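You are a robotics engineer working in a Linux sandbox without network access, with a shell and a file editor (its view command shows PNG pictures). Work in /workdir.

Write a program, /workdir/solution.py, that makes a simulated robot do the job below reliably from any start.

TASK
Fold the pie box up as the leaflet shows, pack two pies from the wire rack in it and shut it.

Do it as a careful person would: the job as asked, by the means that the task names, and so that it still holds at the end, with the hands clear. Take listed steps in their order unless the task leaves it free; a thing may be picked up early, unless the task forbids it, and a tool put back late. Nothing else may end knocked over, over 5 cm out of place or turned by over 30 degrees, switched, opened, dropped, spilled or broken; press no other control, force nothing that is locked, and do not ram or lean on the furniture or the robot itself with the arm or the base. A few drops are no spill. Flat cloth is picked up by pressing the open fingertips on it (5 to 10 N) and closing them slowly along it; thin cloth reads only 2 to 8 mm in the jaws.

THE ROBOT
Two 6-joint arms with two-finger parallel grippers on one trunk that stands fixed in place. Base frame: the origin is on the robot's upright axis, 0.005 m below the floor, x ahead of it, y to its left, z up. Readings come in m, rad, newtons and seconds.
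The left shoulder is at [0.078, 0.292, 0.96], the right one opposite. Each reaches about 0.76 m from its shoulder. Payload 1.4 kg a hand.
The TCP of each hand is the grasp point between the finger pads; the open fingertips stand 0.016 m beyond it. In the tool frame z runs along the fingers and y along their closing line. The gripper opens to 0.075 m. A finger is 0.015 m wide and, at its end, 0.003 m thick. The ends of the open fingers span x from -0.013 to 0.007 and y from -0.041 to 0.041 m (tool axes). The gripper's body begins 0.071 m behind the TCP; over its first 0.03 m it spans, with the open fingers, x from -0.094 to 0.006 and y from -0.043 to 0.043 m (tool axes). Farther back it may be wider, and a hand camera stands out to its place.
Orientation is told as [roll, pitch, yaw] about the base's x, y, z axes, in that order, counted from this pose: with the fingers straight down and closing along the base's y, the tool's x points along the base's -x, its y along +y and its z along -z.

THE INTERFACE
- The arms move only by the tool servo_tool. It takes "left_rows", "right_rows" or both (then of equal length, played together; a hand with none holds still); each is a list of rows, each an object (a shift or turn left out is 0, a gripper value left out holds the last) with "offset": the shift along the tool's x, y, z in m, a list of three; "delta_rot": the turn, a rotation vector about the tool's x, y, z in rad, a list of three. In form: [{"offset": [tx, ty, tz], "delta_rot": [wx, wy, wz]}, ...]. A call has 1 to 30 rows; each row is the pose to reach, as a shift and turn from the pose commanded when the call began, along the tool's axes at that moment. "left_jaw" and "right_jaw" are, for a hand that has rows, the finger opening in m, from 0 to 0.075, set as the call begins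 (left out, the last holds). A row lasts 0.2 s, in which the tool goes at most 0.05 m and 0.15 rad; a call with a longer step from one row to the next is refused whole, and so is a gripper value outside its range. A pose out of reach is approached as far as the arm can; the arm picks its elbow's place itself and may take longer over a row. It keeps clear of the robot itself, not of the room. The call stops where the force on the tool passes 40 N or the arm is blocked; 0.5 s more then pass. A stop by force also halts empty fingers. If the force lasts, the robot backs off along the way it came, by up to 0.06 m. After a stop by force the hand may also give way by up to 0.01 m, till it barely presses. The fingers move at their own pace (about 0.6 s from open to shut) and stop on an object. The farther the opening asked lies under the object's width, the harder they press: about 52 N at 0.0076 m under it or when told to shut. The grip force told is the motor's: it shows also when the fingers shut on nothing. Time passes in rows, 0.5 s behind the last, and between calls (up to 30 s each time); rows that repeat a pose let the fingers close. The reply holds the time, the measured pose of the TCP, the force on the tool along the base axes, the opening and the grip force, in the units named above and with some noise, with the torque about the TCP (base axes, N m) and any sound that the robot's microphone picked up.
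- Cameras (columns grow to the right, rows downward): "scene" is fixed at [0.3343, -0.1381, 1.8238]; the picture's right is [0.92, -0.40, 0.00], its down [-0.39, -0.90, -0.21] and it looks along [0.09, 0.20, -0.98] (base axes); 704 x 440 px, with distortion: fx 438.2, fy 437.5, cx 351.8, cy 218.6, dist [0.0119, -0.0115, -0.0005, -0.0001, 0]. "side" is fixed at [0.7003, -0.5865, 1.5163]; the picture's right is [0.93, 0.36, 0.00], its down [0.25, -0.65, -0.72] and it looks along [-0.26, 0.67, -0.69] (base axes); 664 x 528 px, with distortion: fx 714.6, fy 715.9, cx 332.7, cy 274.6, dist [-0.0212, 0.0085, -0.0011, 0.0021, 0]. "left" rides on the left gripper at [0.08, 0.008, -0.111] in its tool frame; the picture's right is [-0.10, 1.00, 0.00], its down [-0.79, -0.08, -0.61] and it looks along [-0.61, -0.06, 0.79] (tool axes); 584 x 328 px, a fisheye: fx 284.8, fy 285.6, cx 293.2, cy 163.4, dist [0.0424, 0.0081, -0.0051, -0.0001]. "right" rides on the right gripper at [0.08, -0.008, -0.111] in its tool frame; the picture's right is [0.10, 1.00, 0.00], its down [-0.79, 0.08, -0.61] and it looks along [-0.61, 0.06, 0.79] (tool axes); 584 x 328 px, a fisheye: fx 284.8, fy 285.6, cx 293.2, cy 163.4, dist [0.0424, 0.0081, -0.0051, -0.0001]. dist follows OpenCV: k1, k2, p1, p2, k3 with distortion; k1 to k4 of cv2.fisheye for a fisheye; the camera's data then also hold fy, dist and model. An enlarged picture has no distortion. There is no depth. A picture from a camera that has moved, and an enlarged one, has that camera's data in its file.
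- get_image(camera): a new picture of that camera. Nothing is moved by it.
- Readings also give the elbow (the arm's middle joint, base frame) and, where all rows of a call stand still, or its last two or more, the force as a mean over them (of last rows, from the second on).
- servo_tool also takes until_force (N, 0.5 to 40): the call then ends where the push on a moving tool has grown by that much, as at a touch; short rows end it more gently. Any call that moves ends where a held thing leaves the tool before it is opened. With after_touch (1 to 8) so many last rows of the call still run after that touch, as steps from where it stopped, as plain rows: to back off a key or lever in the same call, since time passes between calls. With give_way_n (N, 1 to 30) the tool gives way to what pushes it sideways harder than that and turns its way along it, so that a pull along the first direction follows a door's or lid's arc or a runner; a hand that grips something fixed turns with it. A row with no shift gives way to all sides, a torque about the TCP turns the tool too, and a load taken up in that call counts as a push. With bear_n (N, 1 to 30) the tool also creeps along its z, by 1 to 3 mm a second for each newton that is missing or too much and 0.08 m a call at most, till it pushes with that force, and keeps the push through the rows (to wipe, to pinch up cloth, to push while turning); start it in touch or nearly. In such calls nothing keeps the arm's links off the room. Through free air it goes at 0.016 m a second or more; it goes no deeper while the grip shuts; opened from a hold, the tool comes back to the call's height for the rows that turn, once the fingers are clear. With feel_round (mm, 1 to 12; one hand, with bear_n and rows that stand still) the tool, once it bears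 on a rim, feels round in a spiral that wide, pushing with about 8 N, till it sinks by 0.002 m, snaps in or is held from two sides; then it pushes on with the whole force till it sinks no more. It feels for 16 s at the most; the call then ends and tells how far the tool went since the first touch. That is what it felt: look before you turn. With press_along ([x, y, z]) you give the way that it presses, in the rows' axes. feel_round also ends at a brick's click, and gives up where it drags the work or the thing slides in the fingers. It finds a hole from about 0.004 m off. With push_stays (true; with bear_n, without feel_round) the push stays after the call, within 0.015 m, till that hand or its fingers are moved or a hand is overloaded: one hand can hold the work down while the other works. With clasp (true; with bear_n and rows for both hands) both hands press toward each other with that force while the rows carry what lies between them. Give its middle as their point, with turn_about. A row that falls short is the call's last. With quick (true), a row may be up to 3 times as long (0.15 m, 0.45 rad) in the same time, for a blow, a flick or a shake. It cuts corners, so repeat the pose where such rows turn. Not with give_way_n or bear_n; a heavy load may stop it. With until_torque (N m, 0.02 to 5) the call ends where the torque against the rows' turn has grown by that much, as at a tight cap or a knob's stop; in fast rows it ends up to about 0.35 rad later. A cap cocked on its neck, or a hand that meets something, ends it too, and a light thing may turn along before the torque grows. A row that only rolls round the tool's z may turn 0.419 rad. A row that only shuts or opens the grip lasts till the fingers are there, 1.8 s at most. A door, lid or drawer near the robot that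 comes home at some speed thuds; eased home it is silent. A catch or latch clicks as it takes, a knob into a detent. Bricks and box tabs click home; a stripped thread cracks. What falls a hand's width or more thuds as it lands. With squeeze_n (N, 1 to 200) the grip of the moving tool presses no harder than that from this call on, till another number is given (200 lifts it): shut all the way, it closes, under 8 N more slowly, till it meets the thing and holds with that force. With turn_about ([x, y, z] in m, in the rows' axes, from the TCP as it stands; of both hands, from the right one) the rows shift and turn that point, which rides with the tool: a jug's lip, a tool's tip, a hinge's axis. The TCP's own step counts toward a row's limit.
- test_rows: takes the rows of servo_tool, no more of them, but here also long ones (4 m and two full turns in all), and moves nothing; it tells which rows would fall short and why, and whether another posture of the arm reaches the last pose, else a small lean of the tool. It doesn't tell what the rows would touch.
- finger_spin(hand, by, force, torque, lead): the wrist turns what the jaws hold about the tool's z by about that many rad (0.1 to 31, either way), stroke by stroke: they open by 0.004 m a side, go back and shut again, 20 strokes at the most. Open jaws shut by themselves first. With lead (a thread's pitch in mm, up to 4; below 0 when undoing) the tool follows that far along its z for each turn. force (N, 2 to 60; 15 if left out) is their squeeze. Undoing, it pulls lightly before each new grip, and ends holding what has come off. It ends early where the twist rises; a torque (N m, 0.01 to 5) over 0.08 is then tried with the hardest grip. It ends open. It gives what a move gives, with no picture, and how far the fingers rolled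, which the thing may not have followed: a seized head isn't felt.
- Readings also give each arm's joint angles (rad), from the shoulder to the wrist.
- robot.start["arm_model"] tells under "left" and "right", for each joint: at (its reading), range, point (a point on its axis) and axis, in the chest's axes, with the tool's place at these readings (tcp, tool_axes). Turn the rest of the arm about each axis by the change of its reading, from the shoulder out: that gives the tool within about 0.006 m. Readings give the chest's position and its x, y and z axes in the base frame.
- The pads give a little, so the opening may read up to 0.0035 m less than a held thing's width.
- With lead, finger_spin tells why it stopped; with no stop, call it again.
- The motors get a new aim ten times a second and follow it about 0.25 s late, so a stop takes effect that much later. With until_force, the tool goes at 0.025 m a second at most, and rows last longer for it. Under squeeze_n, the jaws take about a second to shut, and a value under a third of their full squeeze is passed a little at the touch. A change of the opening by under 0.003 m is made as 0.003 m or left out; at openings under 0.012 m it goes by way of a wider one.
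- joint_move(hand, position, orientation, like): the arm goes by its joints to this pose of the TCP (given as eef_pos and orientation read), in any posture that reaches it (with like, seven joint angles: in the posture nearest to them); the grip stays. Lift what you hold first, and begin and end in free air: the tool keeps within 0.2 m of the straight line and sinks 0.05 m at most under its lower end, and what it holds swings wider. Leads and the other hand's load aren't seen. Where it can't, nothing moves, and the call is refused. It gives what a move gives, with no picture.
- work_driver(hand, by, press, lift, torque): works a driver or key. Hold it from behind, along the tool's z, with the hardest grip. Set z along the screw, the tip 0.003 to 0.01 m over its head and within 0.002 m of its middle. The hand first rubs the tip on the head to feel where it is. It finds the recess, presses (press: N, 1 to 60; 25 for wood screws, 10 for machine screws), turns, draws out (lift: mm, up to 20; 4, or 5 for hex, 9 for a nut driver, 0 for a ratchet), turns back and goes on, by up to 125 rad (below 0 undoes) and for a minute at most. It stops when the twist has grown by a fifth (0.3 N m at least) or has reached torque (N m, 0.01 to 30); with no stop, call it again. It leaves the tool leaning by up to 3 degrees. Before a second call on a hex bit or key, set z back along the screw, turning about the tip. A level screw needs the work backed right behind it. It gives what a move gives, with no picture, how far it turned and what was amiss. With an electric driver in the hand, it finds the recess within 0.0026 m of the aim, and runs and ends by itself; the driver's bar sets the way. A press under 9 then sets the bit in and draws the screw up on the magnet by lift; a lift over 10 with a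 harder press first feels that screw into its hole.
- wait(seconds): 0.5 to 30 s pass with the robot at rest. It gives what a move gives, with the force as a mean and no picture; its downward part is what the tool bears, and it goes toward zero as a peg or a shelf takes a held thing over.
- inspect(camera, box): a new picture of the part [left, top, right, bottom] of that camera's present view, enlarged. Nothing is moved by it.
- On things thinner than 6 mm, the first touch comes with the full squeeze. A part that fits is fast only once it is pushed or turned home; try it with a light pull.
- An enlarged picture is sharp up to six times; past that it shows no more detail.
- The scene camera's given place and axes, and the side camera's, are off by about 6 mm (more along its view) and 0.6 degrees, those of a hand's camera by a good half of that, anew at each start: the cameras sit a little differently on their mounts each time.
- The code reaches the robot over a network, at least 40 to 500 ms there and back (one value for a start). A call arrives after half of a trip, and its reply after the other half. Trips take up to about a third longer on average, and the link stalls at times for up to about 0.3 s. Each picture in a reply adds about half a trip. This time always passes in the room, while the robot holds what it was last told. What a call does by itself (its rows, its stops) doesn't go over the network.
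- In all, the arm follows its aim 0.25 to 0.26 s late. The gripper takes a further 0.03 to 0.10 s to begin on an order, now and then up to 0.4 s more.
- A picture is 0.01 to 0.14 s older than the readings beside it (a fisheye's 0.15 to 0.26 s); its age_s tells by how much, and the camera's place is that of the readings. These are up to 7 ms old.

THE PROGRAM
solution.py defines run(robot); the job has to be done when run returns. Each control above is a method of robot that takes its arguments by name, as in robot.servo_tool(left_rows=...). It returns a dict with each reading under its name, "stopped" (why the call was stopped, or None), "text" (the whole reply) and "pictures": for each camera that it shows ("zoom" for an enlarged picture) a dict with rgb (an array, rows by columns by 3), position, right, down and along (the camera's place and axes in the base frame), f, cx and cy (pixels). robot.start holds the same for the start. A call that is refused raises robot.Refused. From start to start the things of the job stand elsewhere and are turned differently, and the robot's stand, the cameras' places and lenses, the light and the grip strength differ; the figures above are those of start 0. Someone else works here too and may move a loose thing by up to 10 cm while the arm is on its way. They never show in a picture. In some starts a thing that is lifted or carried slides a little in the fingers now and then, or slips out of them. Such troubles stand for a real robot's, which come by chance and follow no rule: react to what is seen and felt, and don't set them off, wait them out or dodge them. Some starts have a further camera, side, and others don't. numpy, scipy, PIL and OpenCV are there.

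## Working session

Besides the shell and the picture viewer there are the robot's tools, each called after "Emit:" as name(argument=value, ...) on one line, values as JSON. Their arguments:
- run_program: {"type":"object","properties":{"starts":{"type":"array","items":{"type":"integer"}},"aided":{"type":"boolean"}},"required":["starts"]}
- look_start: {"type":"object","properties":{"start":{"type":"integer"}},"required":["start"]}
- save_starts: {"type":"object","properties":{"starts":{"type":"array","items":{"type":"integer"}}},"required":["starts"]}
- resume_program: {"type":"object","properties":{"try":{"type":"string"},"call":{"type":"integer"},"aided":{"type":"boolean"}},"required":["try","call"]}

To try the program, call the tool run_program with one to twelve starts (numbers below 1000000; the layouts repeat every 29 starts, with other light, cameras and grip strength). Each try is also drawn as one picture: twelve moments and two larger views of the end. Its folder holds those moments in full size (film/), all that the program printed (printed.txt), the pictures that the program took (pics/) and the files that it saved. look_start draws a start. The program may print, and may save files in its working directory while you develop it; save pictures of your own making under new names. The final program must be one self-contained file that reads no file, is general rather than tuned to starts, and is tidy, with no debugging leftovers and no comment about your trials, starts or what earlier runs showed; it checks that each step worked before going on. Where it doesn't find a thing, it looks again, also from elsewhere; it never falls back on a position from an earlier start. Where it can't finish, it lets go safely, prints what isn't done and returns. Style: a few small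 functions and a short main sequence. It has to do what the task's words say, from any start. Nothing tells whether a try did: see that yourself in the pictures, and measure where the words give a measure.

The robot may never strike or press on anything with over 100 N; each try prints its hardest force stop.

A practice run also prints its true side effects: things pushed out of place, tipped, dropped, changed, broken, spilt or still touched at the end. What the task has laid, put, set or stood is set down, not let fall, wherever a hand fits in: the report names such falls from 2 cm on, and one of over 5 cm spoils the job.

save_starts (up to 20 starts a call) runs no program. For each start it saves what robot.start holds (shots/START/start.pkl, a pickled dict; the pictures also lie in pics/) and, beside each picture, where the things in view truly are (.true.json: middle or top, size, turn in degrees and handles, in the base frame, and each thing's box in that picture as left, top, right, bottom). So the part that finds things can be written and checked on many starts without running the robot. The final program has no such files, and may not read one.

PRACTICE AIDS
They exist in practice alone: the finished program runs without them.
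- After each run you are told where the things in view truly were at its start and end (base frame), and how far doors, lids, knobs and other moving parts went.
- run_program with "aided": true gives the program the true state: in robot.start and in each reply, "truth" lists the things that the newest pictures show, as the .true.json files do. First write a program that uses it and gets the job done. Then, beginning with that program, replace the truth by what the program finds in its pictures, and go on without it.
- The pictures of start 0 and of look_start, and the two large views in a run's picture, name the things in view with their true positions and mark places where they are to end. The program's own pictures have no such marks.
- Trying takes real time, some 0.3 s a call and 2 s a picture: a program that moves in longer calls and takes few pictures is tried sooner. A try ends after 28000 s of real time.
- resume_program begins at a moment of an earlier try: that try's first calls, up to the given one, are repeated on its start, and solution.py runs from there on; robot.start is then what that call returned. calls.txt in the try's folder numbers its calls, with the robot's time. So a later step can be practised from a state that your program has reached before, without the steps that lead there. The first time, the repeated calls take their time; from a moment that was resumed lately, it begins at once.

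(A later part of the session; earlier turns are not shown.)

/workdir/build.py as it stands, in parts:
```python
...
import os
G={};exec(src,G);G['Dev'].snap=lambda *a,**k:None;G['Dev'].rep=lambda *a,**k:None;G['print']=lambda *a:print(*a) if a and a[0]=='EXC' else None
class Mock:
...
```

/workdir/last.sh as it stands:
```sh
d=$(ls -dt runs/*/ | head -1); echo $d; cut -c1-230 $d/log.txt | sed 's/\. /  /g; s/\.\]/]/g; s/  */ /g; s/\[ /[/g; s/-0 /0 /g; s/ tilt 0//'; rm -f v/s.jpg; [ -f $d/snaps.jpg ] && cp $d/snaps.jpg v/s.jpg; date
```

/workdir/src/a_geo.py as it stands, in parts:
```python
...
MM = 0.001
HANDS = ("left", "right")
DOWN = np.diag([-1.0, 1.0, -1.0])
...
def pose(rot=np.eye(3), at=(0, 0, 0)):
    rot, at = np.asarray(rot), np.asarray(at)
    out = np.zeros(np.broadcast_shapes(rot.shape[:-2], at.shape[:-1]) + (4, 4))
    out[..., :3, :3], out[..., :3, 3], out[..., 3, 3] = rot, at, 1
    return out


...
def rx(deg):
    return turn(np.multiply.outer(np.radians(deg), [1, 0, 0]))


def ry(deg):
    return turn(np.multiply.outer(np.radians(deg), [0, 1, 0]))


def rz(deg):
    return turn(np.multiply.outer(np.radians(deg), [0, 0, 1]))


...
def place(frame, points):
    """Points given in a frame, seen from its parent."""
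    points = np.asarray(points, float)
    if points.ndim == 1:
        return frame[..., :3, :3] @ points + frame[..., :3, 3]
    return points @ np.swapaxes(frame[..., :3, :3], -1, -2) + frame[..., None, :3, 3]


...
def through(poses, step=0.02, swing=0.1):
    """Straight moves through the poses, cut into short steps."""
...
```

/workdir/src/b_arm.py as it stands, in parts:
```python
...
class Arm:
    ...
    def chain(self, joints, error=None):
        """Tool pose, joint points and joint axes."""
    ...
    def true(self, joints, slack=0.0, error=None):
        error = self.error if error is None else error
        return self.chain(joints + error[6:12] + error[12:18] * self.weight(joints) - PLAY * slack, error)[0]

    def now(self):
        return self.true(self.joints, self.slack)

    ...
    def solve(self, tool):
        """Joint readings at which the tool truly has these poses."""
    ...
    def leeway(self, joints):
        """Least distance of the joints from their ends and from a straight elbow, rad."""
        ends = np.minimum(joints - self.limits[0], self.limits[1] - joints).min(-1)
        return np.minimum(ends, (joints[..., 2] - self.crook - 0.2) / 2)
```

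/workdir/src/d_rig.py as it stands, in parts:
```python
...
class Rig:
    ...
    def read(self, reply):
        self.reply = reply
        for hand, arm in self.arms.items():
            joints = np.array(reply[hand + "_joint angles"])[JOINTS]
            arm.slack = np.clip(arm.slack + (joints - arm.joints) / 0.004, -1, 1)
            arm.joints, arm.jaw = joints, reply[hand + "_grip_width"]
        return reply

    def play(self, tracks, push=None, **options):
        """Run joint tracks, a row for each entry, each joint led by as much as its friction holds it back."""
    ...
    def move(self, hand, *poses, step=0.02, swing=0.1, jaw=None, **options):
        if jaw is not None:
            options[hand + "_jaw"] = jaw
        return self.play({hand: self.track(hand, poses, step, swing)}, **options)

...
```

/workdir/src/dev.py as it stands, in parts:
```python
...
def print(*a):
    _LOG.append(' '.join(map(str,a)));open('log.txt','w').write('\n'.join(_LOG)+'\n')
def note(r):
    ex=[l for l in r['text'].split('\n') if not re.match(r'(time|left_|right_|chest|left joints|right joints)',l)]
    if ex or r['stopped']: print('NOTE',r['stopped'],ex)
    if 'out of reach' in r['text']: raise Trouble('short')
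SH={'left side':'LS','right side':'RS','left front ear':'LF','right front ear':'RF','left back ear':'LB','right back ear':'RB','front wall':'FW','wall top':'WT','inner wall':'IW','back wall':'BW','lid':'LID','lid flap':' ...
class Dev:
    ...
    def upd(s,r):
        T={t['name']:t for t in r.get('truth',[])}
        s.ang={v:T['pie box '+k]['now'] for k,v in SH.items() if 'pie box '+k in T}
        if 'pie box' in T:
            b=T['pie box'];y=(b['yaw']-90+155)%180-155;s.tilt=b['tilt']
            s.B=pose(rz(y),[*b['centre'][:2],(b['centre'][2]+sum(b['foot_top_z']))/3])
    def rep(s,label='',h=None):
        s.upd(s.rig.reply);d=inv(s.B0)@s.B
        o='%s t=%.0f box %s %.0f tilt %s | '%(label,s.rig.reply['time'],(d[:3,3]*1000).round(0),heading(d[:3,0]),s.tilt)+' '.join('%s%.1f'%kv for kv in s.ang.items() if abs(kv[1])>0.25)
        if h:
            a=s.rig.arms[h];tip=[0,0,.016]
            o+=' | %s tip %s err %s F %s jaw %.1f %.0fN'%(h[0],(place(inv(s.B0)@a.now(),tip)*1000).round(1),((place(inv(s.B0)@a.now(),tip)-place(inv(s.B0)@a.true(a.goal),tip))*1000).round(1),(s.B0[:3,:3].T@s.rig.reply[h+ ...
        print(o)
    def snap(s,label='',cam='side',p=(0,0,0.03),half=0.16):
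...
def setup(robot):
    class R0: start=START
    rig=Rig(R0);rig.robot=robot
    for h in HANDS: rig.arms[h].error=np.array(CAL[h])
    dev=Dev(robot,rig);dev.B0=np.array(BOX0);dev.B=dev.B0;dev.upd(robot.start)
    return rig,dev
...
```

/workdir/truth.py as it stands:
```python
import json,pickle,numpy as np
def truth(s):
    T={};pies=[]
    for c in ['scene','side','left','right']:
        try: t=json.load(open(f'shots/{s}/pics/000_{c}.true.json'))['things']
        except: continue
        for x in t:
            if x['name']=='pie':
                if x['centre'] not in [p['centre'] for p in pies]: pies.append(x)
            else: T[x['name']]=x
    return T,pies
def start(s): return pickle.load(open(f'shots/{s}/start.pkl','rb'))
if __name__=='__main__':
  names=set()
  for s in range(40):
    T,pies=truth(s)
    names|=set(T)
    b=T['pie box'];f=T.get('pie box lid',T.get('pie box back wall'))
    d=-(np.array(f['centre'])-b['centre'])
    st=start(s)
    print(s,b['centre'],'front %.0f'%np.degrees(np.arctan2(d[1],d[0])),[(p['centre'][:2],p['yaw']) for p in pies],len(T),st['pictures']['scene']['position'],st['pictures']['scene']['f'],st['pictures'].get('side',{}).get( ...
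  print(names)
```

Emit:
run_program(starts=[1], aided=true)

```text
start 1: the program ran to its end; ended at 168 s after 45 calls; force stops 0; side effects: none; picture: runs/027_start1/film.png
truly, at the start (base frame, m): pie box middle [0.352, 0.151, 0.725], turned 23.0 degrees; pie middle [0.383, -0.16, 0.751], turned -173.0 degrees; pie box inside top [0.351, 0.152, 0.726], turned 23.0 degrees; pie middle [0.471, -0.155, 0.751], turned -180.0 degrees; wire rack middle [0.427, -0.157, 0.73], turned 93.0 degrees; pie box inner wall middle [0.41, 0.01, 0.725], turned to -0.0 degrees (shut 90.0, open 0.0); pie box wall top middle [0.399, 0.036, 0.725], turned to -0.0 degrees (shut 90.0, open 0.0); pie box left front ear middle [0.289, 0.022, 0.725], turned to -0.0 degrees (shut 90.0, open 0.0); pie box back wall middle [0.315, 0.238, 0.725], turned to -0.0 degrees (shut 90.0, open 0.0); pie box left back ear middle [0.217, 0.197, 0.725], turned to 0.0 degrees (shut 90.0, open 0.0); pie box left side middle [0.253, 0.109, 0.725], turned to 0.0 degrees (shut 90.0, open 0.0); pie box front wall middle [0.388, 0.063, 0.725], turned to -0.0 degrees (shut 90.0, open 0.0); pie box lid middle [0.281, 0.321, 0.725], turned to 0.0 degrees (shut 90.0, open 0.0); pie box left lid wing middle [0.191, 0.287, 0.725], turned to 0.0 degrees (shut 90.0, open 0.0); pie box right back ear middle [0.415, 0.279, 0.725], turned to 0.0 degrees (shut 90.0, open 0.0); pie box right side middle [0.451, 0.192, 0.725], turned to -0.0 degrees (shut 90.0, open 0.0)
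truly, at the end (base frame, m): pie box middle [0.255, 0.132, 0.725], turned 6.0 degrees; pie middle [0.383, -0.16, 0.751], turned -173.0 degrees; pie box inside top [0.255, 0.134, 0.727], turned 6.0 degrees; pie middle [0.471, -0.155, 0.751], turned -180.0 degrees; pie box right side middle [0.345, 0.142, 0.749], turned to 69.7 degrees (shut 90.0, open 0.0); pie box right back ear middle [0.335, 0.236, 0.749], turned to 0.0 degrees (shut 90.0, open 0.0); pie box right front ear middle [0.355, 0.048, 0.749], turned to 0.0 degrees (shut 90.0, open 0.0); pie box back wall middle [0.245, 0.227, 0.725], turned to -0.0 degrees (shut 90.0, open 0.0); pie box front wall middle [0.265, 0.038, 0.725], turned to 0.0 degrees (shut 90.0, open 0.0); pie box wall top middle [0.268, 0.009, 0.725], turned to -0.0 degrees (shut 90.0, open 0.0); pie box right lid wing middle [0.331, 0.329, 0.725], turned to 0.0 degrees (shut 90.0, open 0.0); wire rack middle [0.427, -0.157, 0.73], turned 93.0 degrees; pie box inner wall middle [0.271, -0.019, 0.725], turned to -0.0 degrees (shut 90.0, open 0.0); pie box lid middle [0.236, 0.316, 0.725], turned to -0.0 degrees (shut 90.0, open 0.0); pie box left side middle [0.149, 0.121, 0.725], turned to 0.2 degrees (shut 90.0, open 0.0); pie box left back ear middle [0.139, 0.215, 0.725], turned to 0.3 degrees (shut 90.0, open 0.0)
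truly, parts that move: pie box inner wall turns from 90 (shut) to 0 (open) degrees: -0 at the start, -0 to -0 on the way, -0 at the end; pie box wall top turns from 90 (shut) to 0 (open) degrees: -0 at the start, -0 to -0 on the way, -0 at the end; pie box left front ear turns from 90 (shut) to 0 (open) degrees: -0 at the start, -0 to 0.2 on the way, 0.1 at the end; pie box back wall turns from 90 (shut) to 0 (open) degrees: -0 at the start, -0 to -0 on the way, -0 at the end; pie box left back ear turns from 90 (shut) to 0 (open) degrees: 0 at the start, 0 to 0.3 on the way, 0.3 at the end; pie box left side turns from 90 (shut) to 0 (open) degrees: 0 at the start, 0 to 0.2 on the way, 0.2 at the end; pie box front wall turns from 90 (shut) to 0 (open) degrees: -0 at the start, -0 to 0.1 on the way, 0 at the end; pie box lid turns from 90 (shut) to 0 (open) degrees: 0 at the start, 0 to 0 on the way, -0 at the end
```

```bash
cd /workdir && sh last.sh | sed 's/tip \[[^]]*\]//'
```

```text
runs/027_start1/
down t=7 box [0 0 0] 0 | | l  err [-1.2 -0.4 -1.8] F [-3 -6 20] jaw 74.4 0N
jaw t=13 box [0 0 0] 0 | | l  err [-1.3 0.2 -1.1] F [-1 -3 21] jaw 72.9 8N
roll t=17 box [1 0 0] 0 | RS12.4 | l  err [-1.4 -11 -2.6] F [1 1 16] jaw 56.4 0N
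off t=19 box [0 -2 0] -1 | RS12.4 | l  err [2.3 0 3.4] F [0 1 -1] jaw 75.0 0N
shut t=29 box [0 -1 0] 0 | RS13.7 | l  err [0.4 -1.2 -0.2] F [1 2 10] jaw 48.0 10N
roll t=32 box [0 -1 0] 0 | RS59.5 | l  err [-0.7 0 0.5] F [-1 0 9] jaw 46.2 8N
free t=36 box [-4 -16 0] -2 | RS26.7 | l  err [1.9 -1.9 -2 ] F [-2 -3 -2] jaw 70.2 0N
shut t=45 box [0 0 0] 0 | RS28.3 | l  err [-1 -0.5 0.4] F [0 0 11] jaw 43.5 12N
roll t=48 box [-1 0 0] 0 | RS79.6 | l  err [-2.1 -1 3.5] F [-1 -1 13] jaw 35.7 7N
free t=52 box [-4 -17 0] -3 | RS37.9 | l  err [1.7 -2.2 -1.6] F [0 0 -4] jaw 70.2 0N
shut t=61 box [0 6 0] 1 | RS86.1 | l  err [-2.4 -11.7 0 ] F [1 -1 12] jaw 2.4 28N
roll t=64 box [1 2 0] -1 | RS111.3 | l  err [2.8 6.6 5.9] F [3 5 14] jaw 19.2 12N
held t=100 box [0 2 0] -1 | RS118.7 | l  err [2.3 4.3 5 ] F [1 2 9] jaw 14.4 9N
free t=103 box [-1 -20 0] -3 | RS69.7 | l  err [2.5 -1.6 -1.1] F [0 -1 -4] jaw 69.9 0N
shut t=110 box [0 1 0] 0 | RS88.0 | l  err [-1.1 -8.4 -0.2] F [0 1 10] jaw 2.7 16N
roll t=114 box [0 1 -0] 0 | RS118.1 LB0.3 | l  err [1 4.6 8.7] F [0 -1 13] jaw 22.2 12N
free t=118 box [-1 -16 0] -3 | RS69.7 LB0.3 | l  err [2.3 -2.5 -0.6] F [1 1 -5] jaw 69.9 0N
shut t=125 box [0 2 0] 0 | RS88.2 | l  err [-1.8 -5.9 0.7] F [1 0 9] jaw 2.7 14N
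roll t=128 box [1 2 -0] 0 | RS117.2 | l  err [0.9 4.9 7.9] F [3 0 16] jaw 21.0 12N
free t=132 box [0 -15 0] -3 | RS69.7 | l  err [1.7 2 -3.4] F [1 -2 -3] jaw 69.9 0N
shut t=139 box [0 4 0] 1 | RS86.6 | l  err [-1.6 -4.3 1.2] F [0 -1 6] jaw 2.4 21N
roll t=143 box [0 3 0] 0 | RS116.9 LB0.3 | l  err [1.9 6.6 8.1] F [2 2 15] jaw 20.4 14N
free t=146 box [1 -12 0] -2 | RS69.7 LB0.3 | l  err [2.4 4.1 -3.3] F [1 -1 -3] jaw 70.2 0N
wait t=154 box [1 -12 0] -2 | RS69.7 LB0.3 | l  err [2.5 4.8 -2.3] F [0 -1 -3] jaw 40.2 0N
wait t=161 box [1 -12 0] -2 | RS69.7 LB0.3 | l  err [2.5 4.8 -2.3] F [1 -1 -2] jaw 40.2 0N
wait t=168 box [1 -12 0] -2 | RS69.7 LB0.3 | l  err [2.5 4.8 -2.3] F [1 0 -2] jaw 40.2 0N
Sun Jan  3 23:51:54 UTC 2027
```

```bash
cd /workdir
cat > src/e_ops.py <<'EOF'
# ---------------------------------------------------------------- folding
TIP = 14.5

class Hand:
    """Moves of one hand, told in the box's frame (mm, degrees)."""
    def __init__(s, rig, dev, h):
        s.rig, s.dev, s.h, s.A = rig, dev, h, rig.arms[h]
        s.flip = 1
    def key(s, at, out, roll, w, pitch=0, flip=None):
        flip = flip or s.flip
        T = s.dev.B0 @ pose(rz(out - 90) @ rx(roll) @ ry(pitch) @ DOWN @ rz(90 - 90 * flip), np.array(at) * MM)
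        pt = np.array([np.clip(-pitch * flip, -5.5, 6.5), -flip * w / 2, TIP]) * MM
        return T @ pose(at=-pt), pt
    def choose(s, *keys):
        sc = {f: s.A.leeway(s.A.solve(through([s.key(*k, flip=f)[0] for k in keys + keys[-1:]]))).min() for f in (1, -1)}
        s.flip = max(sc, key=sc.get)
        return sc[s.flip]
    def go(s, *keys, P=0, F=(0, 0), **k):
        Ts = [s.key(*x) for x in keys]
        return s.rig.move(s.h, *[t[0] for t in Ts], push=(s.dev.B0[:3, :3] @ [*F, -P], Ts[-1][1]), **k)
    def over(s, key, jaw, z=90):
        at = key[0]
        q = s.A.solve(s.key((at[0], at[1], z), *key[1:])[0])
        n = int(np.abs(q - s.A.goal).sum() / 0.13) + 2
        n = max(n, int(norm(s.A.true(q)[:3, 3] - s.A.true(s.A.goal)[:3, 3]) / 0.035) + 1)
        s.rig.play({s.h: np.linspace(s.A.goal, q, n)[1:]}, squeeze_n=200, **{s.h + "_jaw": jaw * MM})
    def grip(s, w, **k):
        s.rig.grip(s.h, w * MM, rows=1, **k)
        return s.A.jaw / MM
    def rep(s, label):
        s.dev.rep(label, s.h)

def see(dev, cam='scene'):
    if DRY: return
    dev.upd(dev.robot.get_image(camera=cam)) if cam else dev.upd(dev.rig.reply)
    dev.B0 = dev.B

def crease(H, nm, hinge, out, L, target, bites_only=False):
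    dev = H.dev
    d = np.array([np.cos(np.radians(out)), np.sin(np.radians(out))])
    def k(u, z, roll, w): return (*(hinge + u * d), z), out, roll, w
    back = 49
    print('crease', nm, H.choose(k(-3, 0, -3, 60), k(-3, 70, 0, 60), k(-3, 0, 45 if bites_only else target + back - 90, 3)))
    H.over(k(-15, 0, 0, 72), 72)
    for attempt in range(8):
        see(dev, H.h if attempt == 0 else None)
        th = [0, 20, 40, 999][attempt] if DRY else dev.ang[nm]
        H.rep('rest')
        if th > target - 3:
            break
        if th < 7:
            u = L - 71.5
            H.go(k(u, 12, -2.6, 72), jaw=0.075)
            H.go(k(u, 0, -2.6, 72), step=0.004)
            H.go(*[k(u, 0, -2.6, 72)] * 3, P=20)
            H.grip(0, squeeze_n=8)
            H.go(*[k(u + 1 + i, 0, 2.8 * i, 70.5 - i) for i in range(9)], swing=0.14, jaw=0.0, squeeze_n=15, P=20); H.rep('bite1')
            H.go(*[k(u + 3, 8, 20, 66)] * 3, k(u, 12, 0, 72), jaw=0.075, squeeze_n=200, swing=0.13)
            continue
        w = max(L * np.cos(np.radians(th)), 0) + 4
        lean = min(L * np.cos(np.radians(th)), 0)
        H.go(k(-8 + lean, 12, 0, w + 16 - lean), jaw=(w + 16 - lean) * MM, swing=0.13)
        H.go(*[k(-3, 0, 0, w + 8)] * 3, P=8, jaw=(w + 8) * MM)
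        w = H.grip(0, squeeze_n=12); H.rep('shut')
        if DRY and th < 30: w = 45
        if w > 15:
            H.go(k(-2, 0, 45, w), P=6, swing=0.08); H.rep('bite')
            H.go(k(-6, 5, 30, w + 10), k(-10, 12, 0, 70), jaw=0.07, squeeze_n=200, swing=0.13)
        else:
            H.go(k(-1.5, 3, 0, 3), jaw=0.006, squeeze_n=200)
            H.grip(0)
            a = target + back - 90
            H.go(k(-4, 2, a, 3), P=5, swing=0.08); H.rep('fold')
            H.go(k(-1.5, 3, max(a - 45, 0), 3), swing=0.1)
            H.go(k(-15, 12, 0, 30), jaw=0.03)
            if not DRY:
                see(dev, None); back += target - dev.ang[nm]
    w = H.A.jaw / MM
    H.rig.move(H.h, pose(at=[0, 0, 0.08]) @ H.A.true(H.A.goal))
EOF
python3 - <<'EOF'
s=open('src/dev.py').read()
s=s.replace("s.ang={v:T['pie box '+k]['now'] for k,v in SH.items() if 'pie box '+k in T}","s.ang.update({v:T['pie box '+k]['now'] for k,v in SH.items() if 'pie box '+k in T})")
s=s.replace("' '.join('%s%.1f'%kv for kv in s.ang.items() if abs(kv[1])>0.25)","' '.join('%s%.0f'%kv for kv in s.ang.items() if abs(kv[1]-s.told.get(kv[0],0))>0.9);s.told=dict(s.ang)")
s=s.replace("s.n=0;","s.n=0;s.told={};")
s=s.replace("o+=' | %s tip %s err %s F %s jaw %.1f %.0fN'%(h[0],(place(inv(s.B0)@a.now(),tip)*1000).round(1),","o+=' | %s err %s F %s jaw %.1f %.0fN'%(h[0],").replace("tip))*1000).round(1)","tip))*1000).round(0)")
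s=s.replace("    dev=Dev(robot,rig);","""    global DRY;DRY='truth' not in robot.start
    if robot.start['time']>0:
        rig.read(robot.start)
        for a in rig.arms.values(): a.goal=a.joints.copy();a.order=a.joints.copy()
        for h in HANDS: rig.resync(h)
    dev=Dev(robot,rig);""")
s=s.replace("if ex or r['stopped']: print('NOTE',r['stopped'],ex)","if ex: print('NOTE',[e[:150] for e in ex])")
open('src/dev.py','w').write(s)
s=open('src/d_rig.py').read()
s=s.rstrip()+'''

    def resync(self, hand):
        arm = self.arms[hand]
        tool = arm.chain(arm.goal)[0]
        angles = Rotation.from_matrix(tool[:3, :3] @ DOWN).as_euler("xyz")
        reply = self.read(self.robot.joint_move(hand=hand, position=tool[:3, 3].tolist(), orientation=angles.tolist(),
                                                like=np.insert(arm.goal, 2, 0).tolist()))
        note(reply)
        arm.order, arm.load = arm.goal.copy(), np.zeros(6)

'''
open('src/d_rig.py','w').write(s)
s=open('build.py').read()
s=s.replace("a[0]=='EXC'","a[0] in('EXC','crease','reach')")
open('build.py','w').write(s)
EOF
cat > src/t.py <<'EOF'
def main(robot):
    rig,dev=setup(robot);L=Hand(rig,dev,'left');R=Hand(rig,dev,'right')
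    if not DRY:
        A=R.A;A.goal=A.goal+[-.1,.1,-.2,.1,.1,.1];rig.resync('right');print('jm',((A.joints-A.goal)*1000).round())
        q=A.goal.copy()
        for s in(1,-1):
            rig.play({'right':np.array([q+s*.02,q+s*.04,q+s*.04,q+s*.02,q])});print('jm',((A.joints-q)*1000).round())
    crease(L,'RS',(0,81.5),90,50.8,87)
    crease(L,'LS',(0,-81.5),-90,50.8,87)
    dev.snap('sides')
    crease(L,'RW',(-198,77),90,42.8,90)
    crease(L,'LW',(-198,-77),-90,42.8,90)
    crease(L,'FL',(-248,0),180,43,100)
    dev.snap('lid',p=(-.1,0,.03),half=.25)
EOF
python3 build.py 1 e_ops t
```

```text
crease RS 0.524111964327358
crease LS 0.3992606343325211
crease RW 0.07028145159328814
crease LW 0.09804039005264853
crease FL 0.615236704603086
dry calls 105
```

```bash
cd /workdir && ls && wc -l src/*.py
```

```text
CAL.pkl
build.py
cal1.pkl
cal1.py
cal2.py
cal3.py
cal4.py
last.sh
lay.py
mont.py
pics
rect.py
runs
shots
solution.py
src
start0
truth.py
v
   79 src/a_geo.py
  114 src/b_arm.py
   35 src/base0.py
   32 src/c_cam.py
   76 src/d_rig.py
   50 src/dev.py
   79 src/e_ops.py
   24 src/kin0.py
   14 src/t.py
   58 src/vis0.py
  561 total
```

```bash
cd /workdir && cat src/a_geo.py src/b_arm.py src/c_cam.py src/d_rig.py
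```

```text
import numpy as np
import cv2
from numpy.linalg import inv, norm
from scipy.spatial.transform import Rotation

MM = 0.001
HANDS = ("left", "right")
DOWN = np.diag([-1.0, 1.0, -1.0])


class Trouble(Exception):
    """A step could not be done."""


# ---------------------------------------------------------------- poses

def pose(rot=np.eye(3), at=(0, 0, 0)):
    rot, at = np.asarray(rot), np.asarray(at)
    out = np.zeros(np.broadcast_shapes(rot.shape[:-2], at.shape[:-1]) + (4, 4))
    out[..., :3, :3], out[..., :3, 3], out[..., 3, 3] = rot, at, 1
    return out


def turn(vector):
    """Rotation matrices of rotation vectors."""
    vector = np.asarray(vector, float)
    angle = norm(vector, axis=-1)[..., None, None] + 1e-12
    x, y, z = np.moveaxis(vector, -1, 0)
    skew = np.stack([0 * x, -z, y, z, 0 * x, -x, -y, x, 0 * x], -1).reshape(x.shape + (3, 3)) / angle
    return np.eye(3) + np.sin(angle) * skew + (1 - np.cos(angle)) * skew @ skew


def rx(deg):
    return turn(np.multiply.outer(np.radians(deg), [1, 0, 0]))


def ry(deg):
    return turn(np.multiply.outer(np.radians(deg), [0, 1, 0]))


def rz(deg):
    return turn(np.multiply.outer(np.radians(deg), [0, 0, 1]))


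def rotvec(rot):
    return Rotation.from_matrix(rot).as_rotvec()


def place(frame, points):
    """Points given in a frame, seen from its parent."""
    points = np.asarray(points, float)
    if points.ndim == 1:
        return frame[..., :3, :3] @ points + frame[..., :3, 3]
    return points @ np.swapaxes(frame[..., :3, :3], -1, -2) + frame[..., None, :3, 3]


def nudge(twist):
    return pose(turn(twist[3:]), twist[:3])


def unit(vector):
    return vector / (norm(vector, axis=-1, keepdims=True) + 1e-12)


def heading(vector):
    return np.degrees(np.arctan2(vector[1], vector[0]))


def through(poses, step=0.02, swing=0.1):
    """Straight moves through the poses, cut into short steps."""
    out = [poses[0]]
    for a, b in zip(poses, poses[1:]):
        shift, spin = b[:3, 3] - a[:3, 3], rotvec(a[:3, :3].T @ b[:3, :3])
        count = int(max(norm(shift) / step, norm(spin) / swing) + 0.999) or 1
        part = np.arange(1, count + 1)[:, None] / count
        out.extend(pose(a[:3, :3] @ turn(part * spin), a[:3, 3] + part * shift))
    return np.array(out)


# ---------------------------------------------------------------- arms

JOINTS = [0, 1, 3, 4, 5, 6]
SQUARE = np.radians([0, 0, 90, 90, 90, 0])
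LAG_UP = np.array([4.0, 11.0, 6.0, 7.0, 9.5, 6.5]) * 1e-3      # how far friction holds a joint back, rad
LAG_DOWN = -np.array([4.0, 18.0, 7.0, 8.5, 9.5, 6.0]) * 1e-3
STIFFNESS = np.array([80.0, 80, 80, 10, 10, 10])              # of the joints, N m per rad
PLAY = np.array([3.0, 1.0, 0.0, 0.0, 1.2, 1.0]) * 1e-3         # gear play behind the encoders, rad
LINK_MASS = np.array([1.47, 0.98, 0.47, 0.4, 0.6])
# Unknowns of an arm: its mount (6), joint zeros (6), sag per N m (6), link shifts (15), camera mount (6).
ERROR_MEAN = np.r_[np.zeros(12), 0, 0.8, 0.3, 7, 3, 0, np.zeros(21)] * 1e-3
ERROR_SPREAD = np.r_[[6] * 3, [10] * 3, 1, 1, 1, 45, 35, 35, 0.01, 0.3, 0.3, 4, 4, 0.01,
                     [0.9] * 15, [3.5] * 3, [4.5] * 3] * 1e-3


class Arm:
    """Kinematics of one arm: as its motors tell it, and as the cameras show it to be."""

    def __init__(self, hand, start):
        model, chest = start["arm_model"][hand], np.array(start["chest position"])
        self.hand = hand
        self.zero = np.array(model["at"])[JOINTS]
        self.limits = np.array(model["range"])[JOINTS].T
        self.points = np.array(model["point"])[JOINTS] + chest
        self.axes = unit(np.array(model["axis"])[JOINTS])
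        self.tool = pose(turn(rotvec(np.array(model["tool_axes"]).T)), model["tcp"] + chest)
        self.lens = inv(self.tool) @ camera_pose(start["pictures"][hand])
        self.error = ERROR_MEAN.copy()
        self.joints = self.zero.copy()      # as read
        self.goal = self.zero.copy()        # as wanted
        self.order = self.zero.copy()       # as told to the motors
        self.load = np.zeros(6)             # part of the order that makes the tool push
        self.slack = np.zeros(6)            # side of the gear play, -1 to 1
        self.jaw = start[hand + "_grip_width"]
        tool, pts, axes = self.chain(SQUARE)
        wrist = np.r_[pts[5, :2], pts[4, 2]]
        self.wrist = place(inv(tool), wrist)
        self.foot = np.r_[pts[0, :2], pts[1, 2]]
        self.lengths = norm(np.diff([self.foot, *pts[1:4], wrist], axis=0), axis=1)
        self.crook = np.arcsin(unit(pts[3] - pts[2])[2])
        self.signs = np.sign([axes[0, 2], axes[4, 0], axes[5, 2]])

    def chain(self, joints, error=None):
        """Tool pose, joint points and joint axes."""
        frame = pose()
        if error is not None:
            frame = pose(at=self.foot) @ nudge(error[:6]) @ pose(at=-self.foot)
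        spins = turn(self.axes * (joints - self.zero)[..., None])
        points, axes = [], []
        for i in range(6):
            if error is not None and i:
                frame = frame @ pose(at=error[15 + 3 * i:18 + 3 * i])
            spin = spins[..., i, :, :]
            frame = frame @ pose(spin, self.points[i] - spin @ self.points[i])
            points.append(place(frame, self.points[i]))
            axes.append(frame[..., :3, :3] @ self.axes[i])
        return frame @ self.tool, np.stack(points, -2), np.stack(axes, -2)

    def weight(self, joints):
        """Torque of the arm's own weight about each joint."""
        tool, points, axes = self.chain(joints)
        ends = np.concatenate([points, tool[..., None, :3, 3]], -2)
        middles = (ends[..., 1:-1, :] + ends[..., 2:, :]) / 2
        carried = np.triu(np.ones((6, 5)), -1) * LINK_MASS
        moments = carried @ middles - carried.sum(1)[:, None] * points
        return (np.cross(moments, [0, 0, -9.81]) * axes).sum(-1)

    def strain(self, joints, force, point):
        """How far the motors must be led for this point of the tool to push with this force."""
        tool, points, axes = self.chain(joints)
        levers = place(tool, point)[..., None, :] - points
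        return (axes * np.cross(levers, force)).sum(-1) / STIFFNESS

    def true(self, joints, slack=0.0, error=None):
        error = self.error if error is None else error
        return self.chain(joints + error[6:12] + error[12:18] * self.weight(joints) - PLAY * slack, error)[0]

    def now(self):
        return self.true(self.joints, self.slack)

    def inverse(self, tool):
        """Joint angles that the motors would tell for these tool poses."""
        side, upper, fore, drop = self.lengths
        wrist = place(tool, self.wrist) - self.foot
        yaw = np.arctan2(wrist[..., 1], wrist[..., 0])
        rot = rz(-np.degrees(yaw)) @ tool[..., :3, :3] @ DOWN
        pitch = np.arctan2(rot[..., 0, 2], rot[..., 2, 2])
        roll = -np.arcsin(np.clip(rot[..., 1, 2], -1, 1))
        spin = np.arctan2(rot[..., 1, 0], rot[..., 1, 1])
        out = norm(wrist[..., :2], axis=-1) - side + drop * np.sin(pitch)
        up = wrist[..., 2] + drop * np.cos(pitch)
        stretch = (out ** 2 + up ** 2 - upper ** 2 - fore ** 2) / (2 * upper * fore)
        bend = np.arccos(np.clip(stretch, -1, 1)) - np.maximum(stretch - 1, 0)
        lean = np.arctan2(out, up) - np.arctan2(fore * np.sin(bend), upper + fore * np.cos(bend))
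        elbow = bend + self.crook
        return np.stack([self.signs[0] * yaw, lean, elbow, pitch + np.pi - lean - elbow,
                         np.pi / 2 + self.signs[1] * roll, self.signs[2] * spin], -1)

    def solve(self, tool):
        """Joint readings at which the tool truly has these poses."""
        ideal = self.inverse(tool)
        joints = ideal - self.error[6:12]
        for _ in range(3):
            joints[..., 2] = np.maximum(joints[..., 2], self.crook + 0.15)
            zeroed = self.chain(joints + self.error[6:12])[0]
            joints = self.inverse(tool @ inv(self.true(joints)) @ zeroed) - self.error[6:12]
        return joints

    def leeway(self, joints):
        """Least distance of the joints from their ends and from a straight elbow, rad."""
        ends = np.minimum(joints - self.limits[0], self.limits[1] - joints).min(-1)
        return np.minimum(ends, (joints[..., 2] - self.crook - 0.2) / 2)


# ---------------------------------------------------------------- cameras

def camera_pose(picture):
    axes = np.array([picture["right"], picture["down"], picture["along"]]).T
    return pose(turn(rotvec(axes)), picture["position"])


def pixels(picture, points):
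    """Where points given in the camera's frame show in its picture."""
    x, y, z = np.moveaxis(points, -1, 0)
    k = picture.get("dist")
    if picture.get("model") == "fisheye":
        radius = np.hypot(x, y) + 1e-9
        angle = np.arctan2(radius, z)
        scale = angle * np.polyval([*k[::-1], 1], np.minimum(angle, 1.4) ** 2) / radius
        x, y = x * scale, y * scale
    else:
        x, y = x / np.maximum(z, 1e-3), y / np.maximum(z, 1e-3)
        if k is not None:
            r = np.minimum(x * x + y * y, 1.5)
            scale = np.polyval([k[4], k[1], k[0], 1], r)
            x, y = (x * scale + 2 * k[2] * x * y + k[3] * (r + 2 * x * x),
                    y * scale + 2 * k[3] * x * y + k[2] * (r + 2 * y * y))
    return np.stack([picture["cx"] + picture["f"] * x, picture["cy"] + picture.get("fy", picture["f"]) * y], -1)


def sample(image, spots):
    spots = np.clip(spots, -9999, 9999).astype(np.float32)
    return cv2.remap(image, spots[..., 0], spots[..., 1], cv2.INTER_LINEAR,
                     borderMode=cv2.BORDER_CONSTANT, borderValue=(np.nan,) * 3)


# ---------------------------------------------------------------- moving

class Rig:
    """The robot with its two arms."""

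    def __init__(self, robot):
        self.robot = robot
        self.arms = {hand: Arm(hand, robot.start) for hand in HANDS}
        self.reply = robot.start

    def read(self, reply):
        self.reply = reply
        for hand, arm in self.arms.items():
            joints = np.array(reply[hand + "_joint angles"])[JOINTS]
            arm.slack = np.clip(arm.slack + (joints - arm.joints) / 0.004, -1, 1)
            arm.joints, arm.jaw = joints, reply[hand + "_grip_width"]
        return reply

    def play(self, tracks, push=None, **options):
        """Run joint tracks, a row for each entry, each joint led by as much as its friction holds it back."""
        count = max(map(len, tracks.values()))
        orders = {}
        for hand, track in tracks.items():
            arm = self.arms[hand]
            track = np.concatenate([track, np.repeat(track[-1:], count - len(track), 0)])
            lead, last, orders[hand] = np.clip(arm.order - arm.load - arm.goal, LAG_DOWN, LAG_UP), (arm.goal if arm.load.any() else arm.joints), []
            part = np.linspace(0, 1, count + 1)[1:, None]
            loads = arm.load * (1 - part) + part * (arm.strain(track[-1], *push) if push else 0)
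            arm.load = loads[-1]
            for joints, load in zip(track, loads):
                moved = np.abs(joints - last) > 0.0015
                lead = np.where(moved, np.where(joints > last, LAG_UP, LAG_DOWN), lead)
                last = np.where(moved, joints, last)
                orders[hand].append(joints + lead + load)
            arm.goal = track[-1]
        for first in range(0, count, 30):
            for hand in tracks:
                arm, part = self.arms[hand], np.array(orders[hand][first:first + 30])
                steps = inv(arm.chain(arm.order)[0]) @ arm.chain(part)[0]
                options[hand + "_rows"] = [{"offset": s[:3, 3].tolist(), "delta_rot": rotvec(s[:3, :3]).tolist()}
                                           for s in steps]
                arm.order = part[-1]
            reply = self.read(self.robot.servo_tool(**options))
            note(reply)
            if reply["stopped"]:
                raise Trouble(reply["stopped"])
        return reply

    def track(self, hand, poses, step=0.02, swing=0.1):
        arm = self.arms[hand]
        track = arm.solve(through([arm.true(arm.goal), *poses], step, swing)[1:])
        if arm.leeway(track).min() < 0.02:
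            raise Trouble("out of reach %s" % track[arm.leeway(track).argmin()])
        return track

    def move(self, hand, *poses, step=0.02, swing=0.1, jaw=None, **options):
        if jaw is not None:
            options[hand + "_jaw"] = jaw
        return self.play({hand: self.track(hand, poses, step, swing)}, **options)

    def grip(self, hand, jaw, rows=3, **options):
        options[hand + "_jaw"] = jaw
        options[hand + "_rows"] = [{"offset": [0, 0, 0]}] * rows
        reply = self.read(self.robot.servo_tool(**options))
        note(reply)
        return reply

    def resync(self, hand):
        arm = self.arms[hand]
        tool = arm.chain(arm.goal)[0]
        angles = Rotation.from_matrix(tool[:3, :3] @ DOWN).as_euler("xyz")
        reply = self.read(self.robot.joint_move(hand=hand, position=tool[:3, 3].tolist(), orientation=angles.tolist(),
                                                like=np.insert(arm.goal, 2, 0).tolist()))
        note(reply)
        arm.order, arm.load = arm.goal.copy(), np.zeros(6)
```

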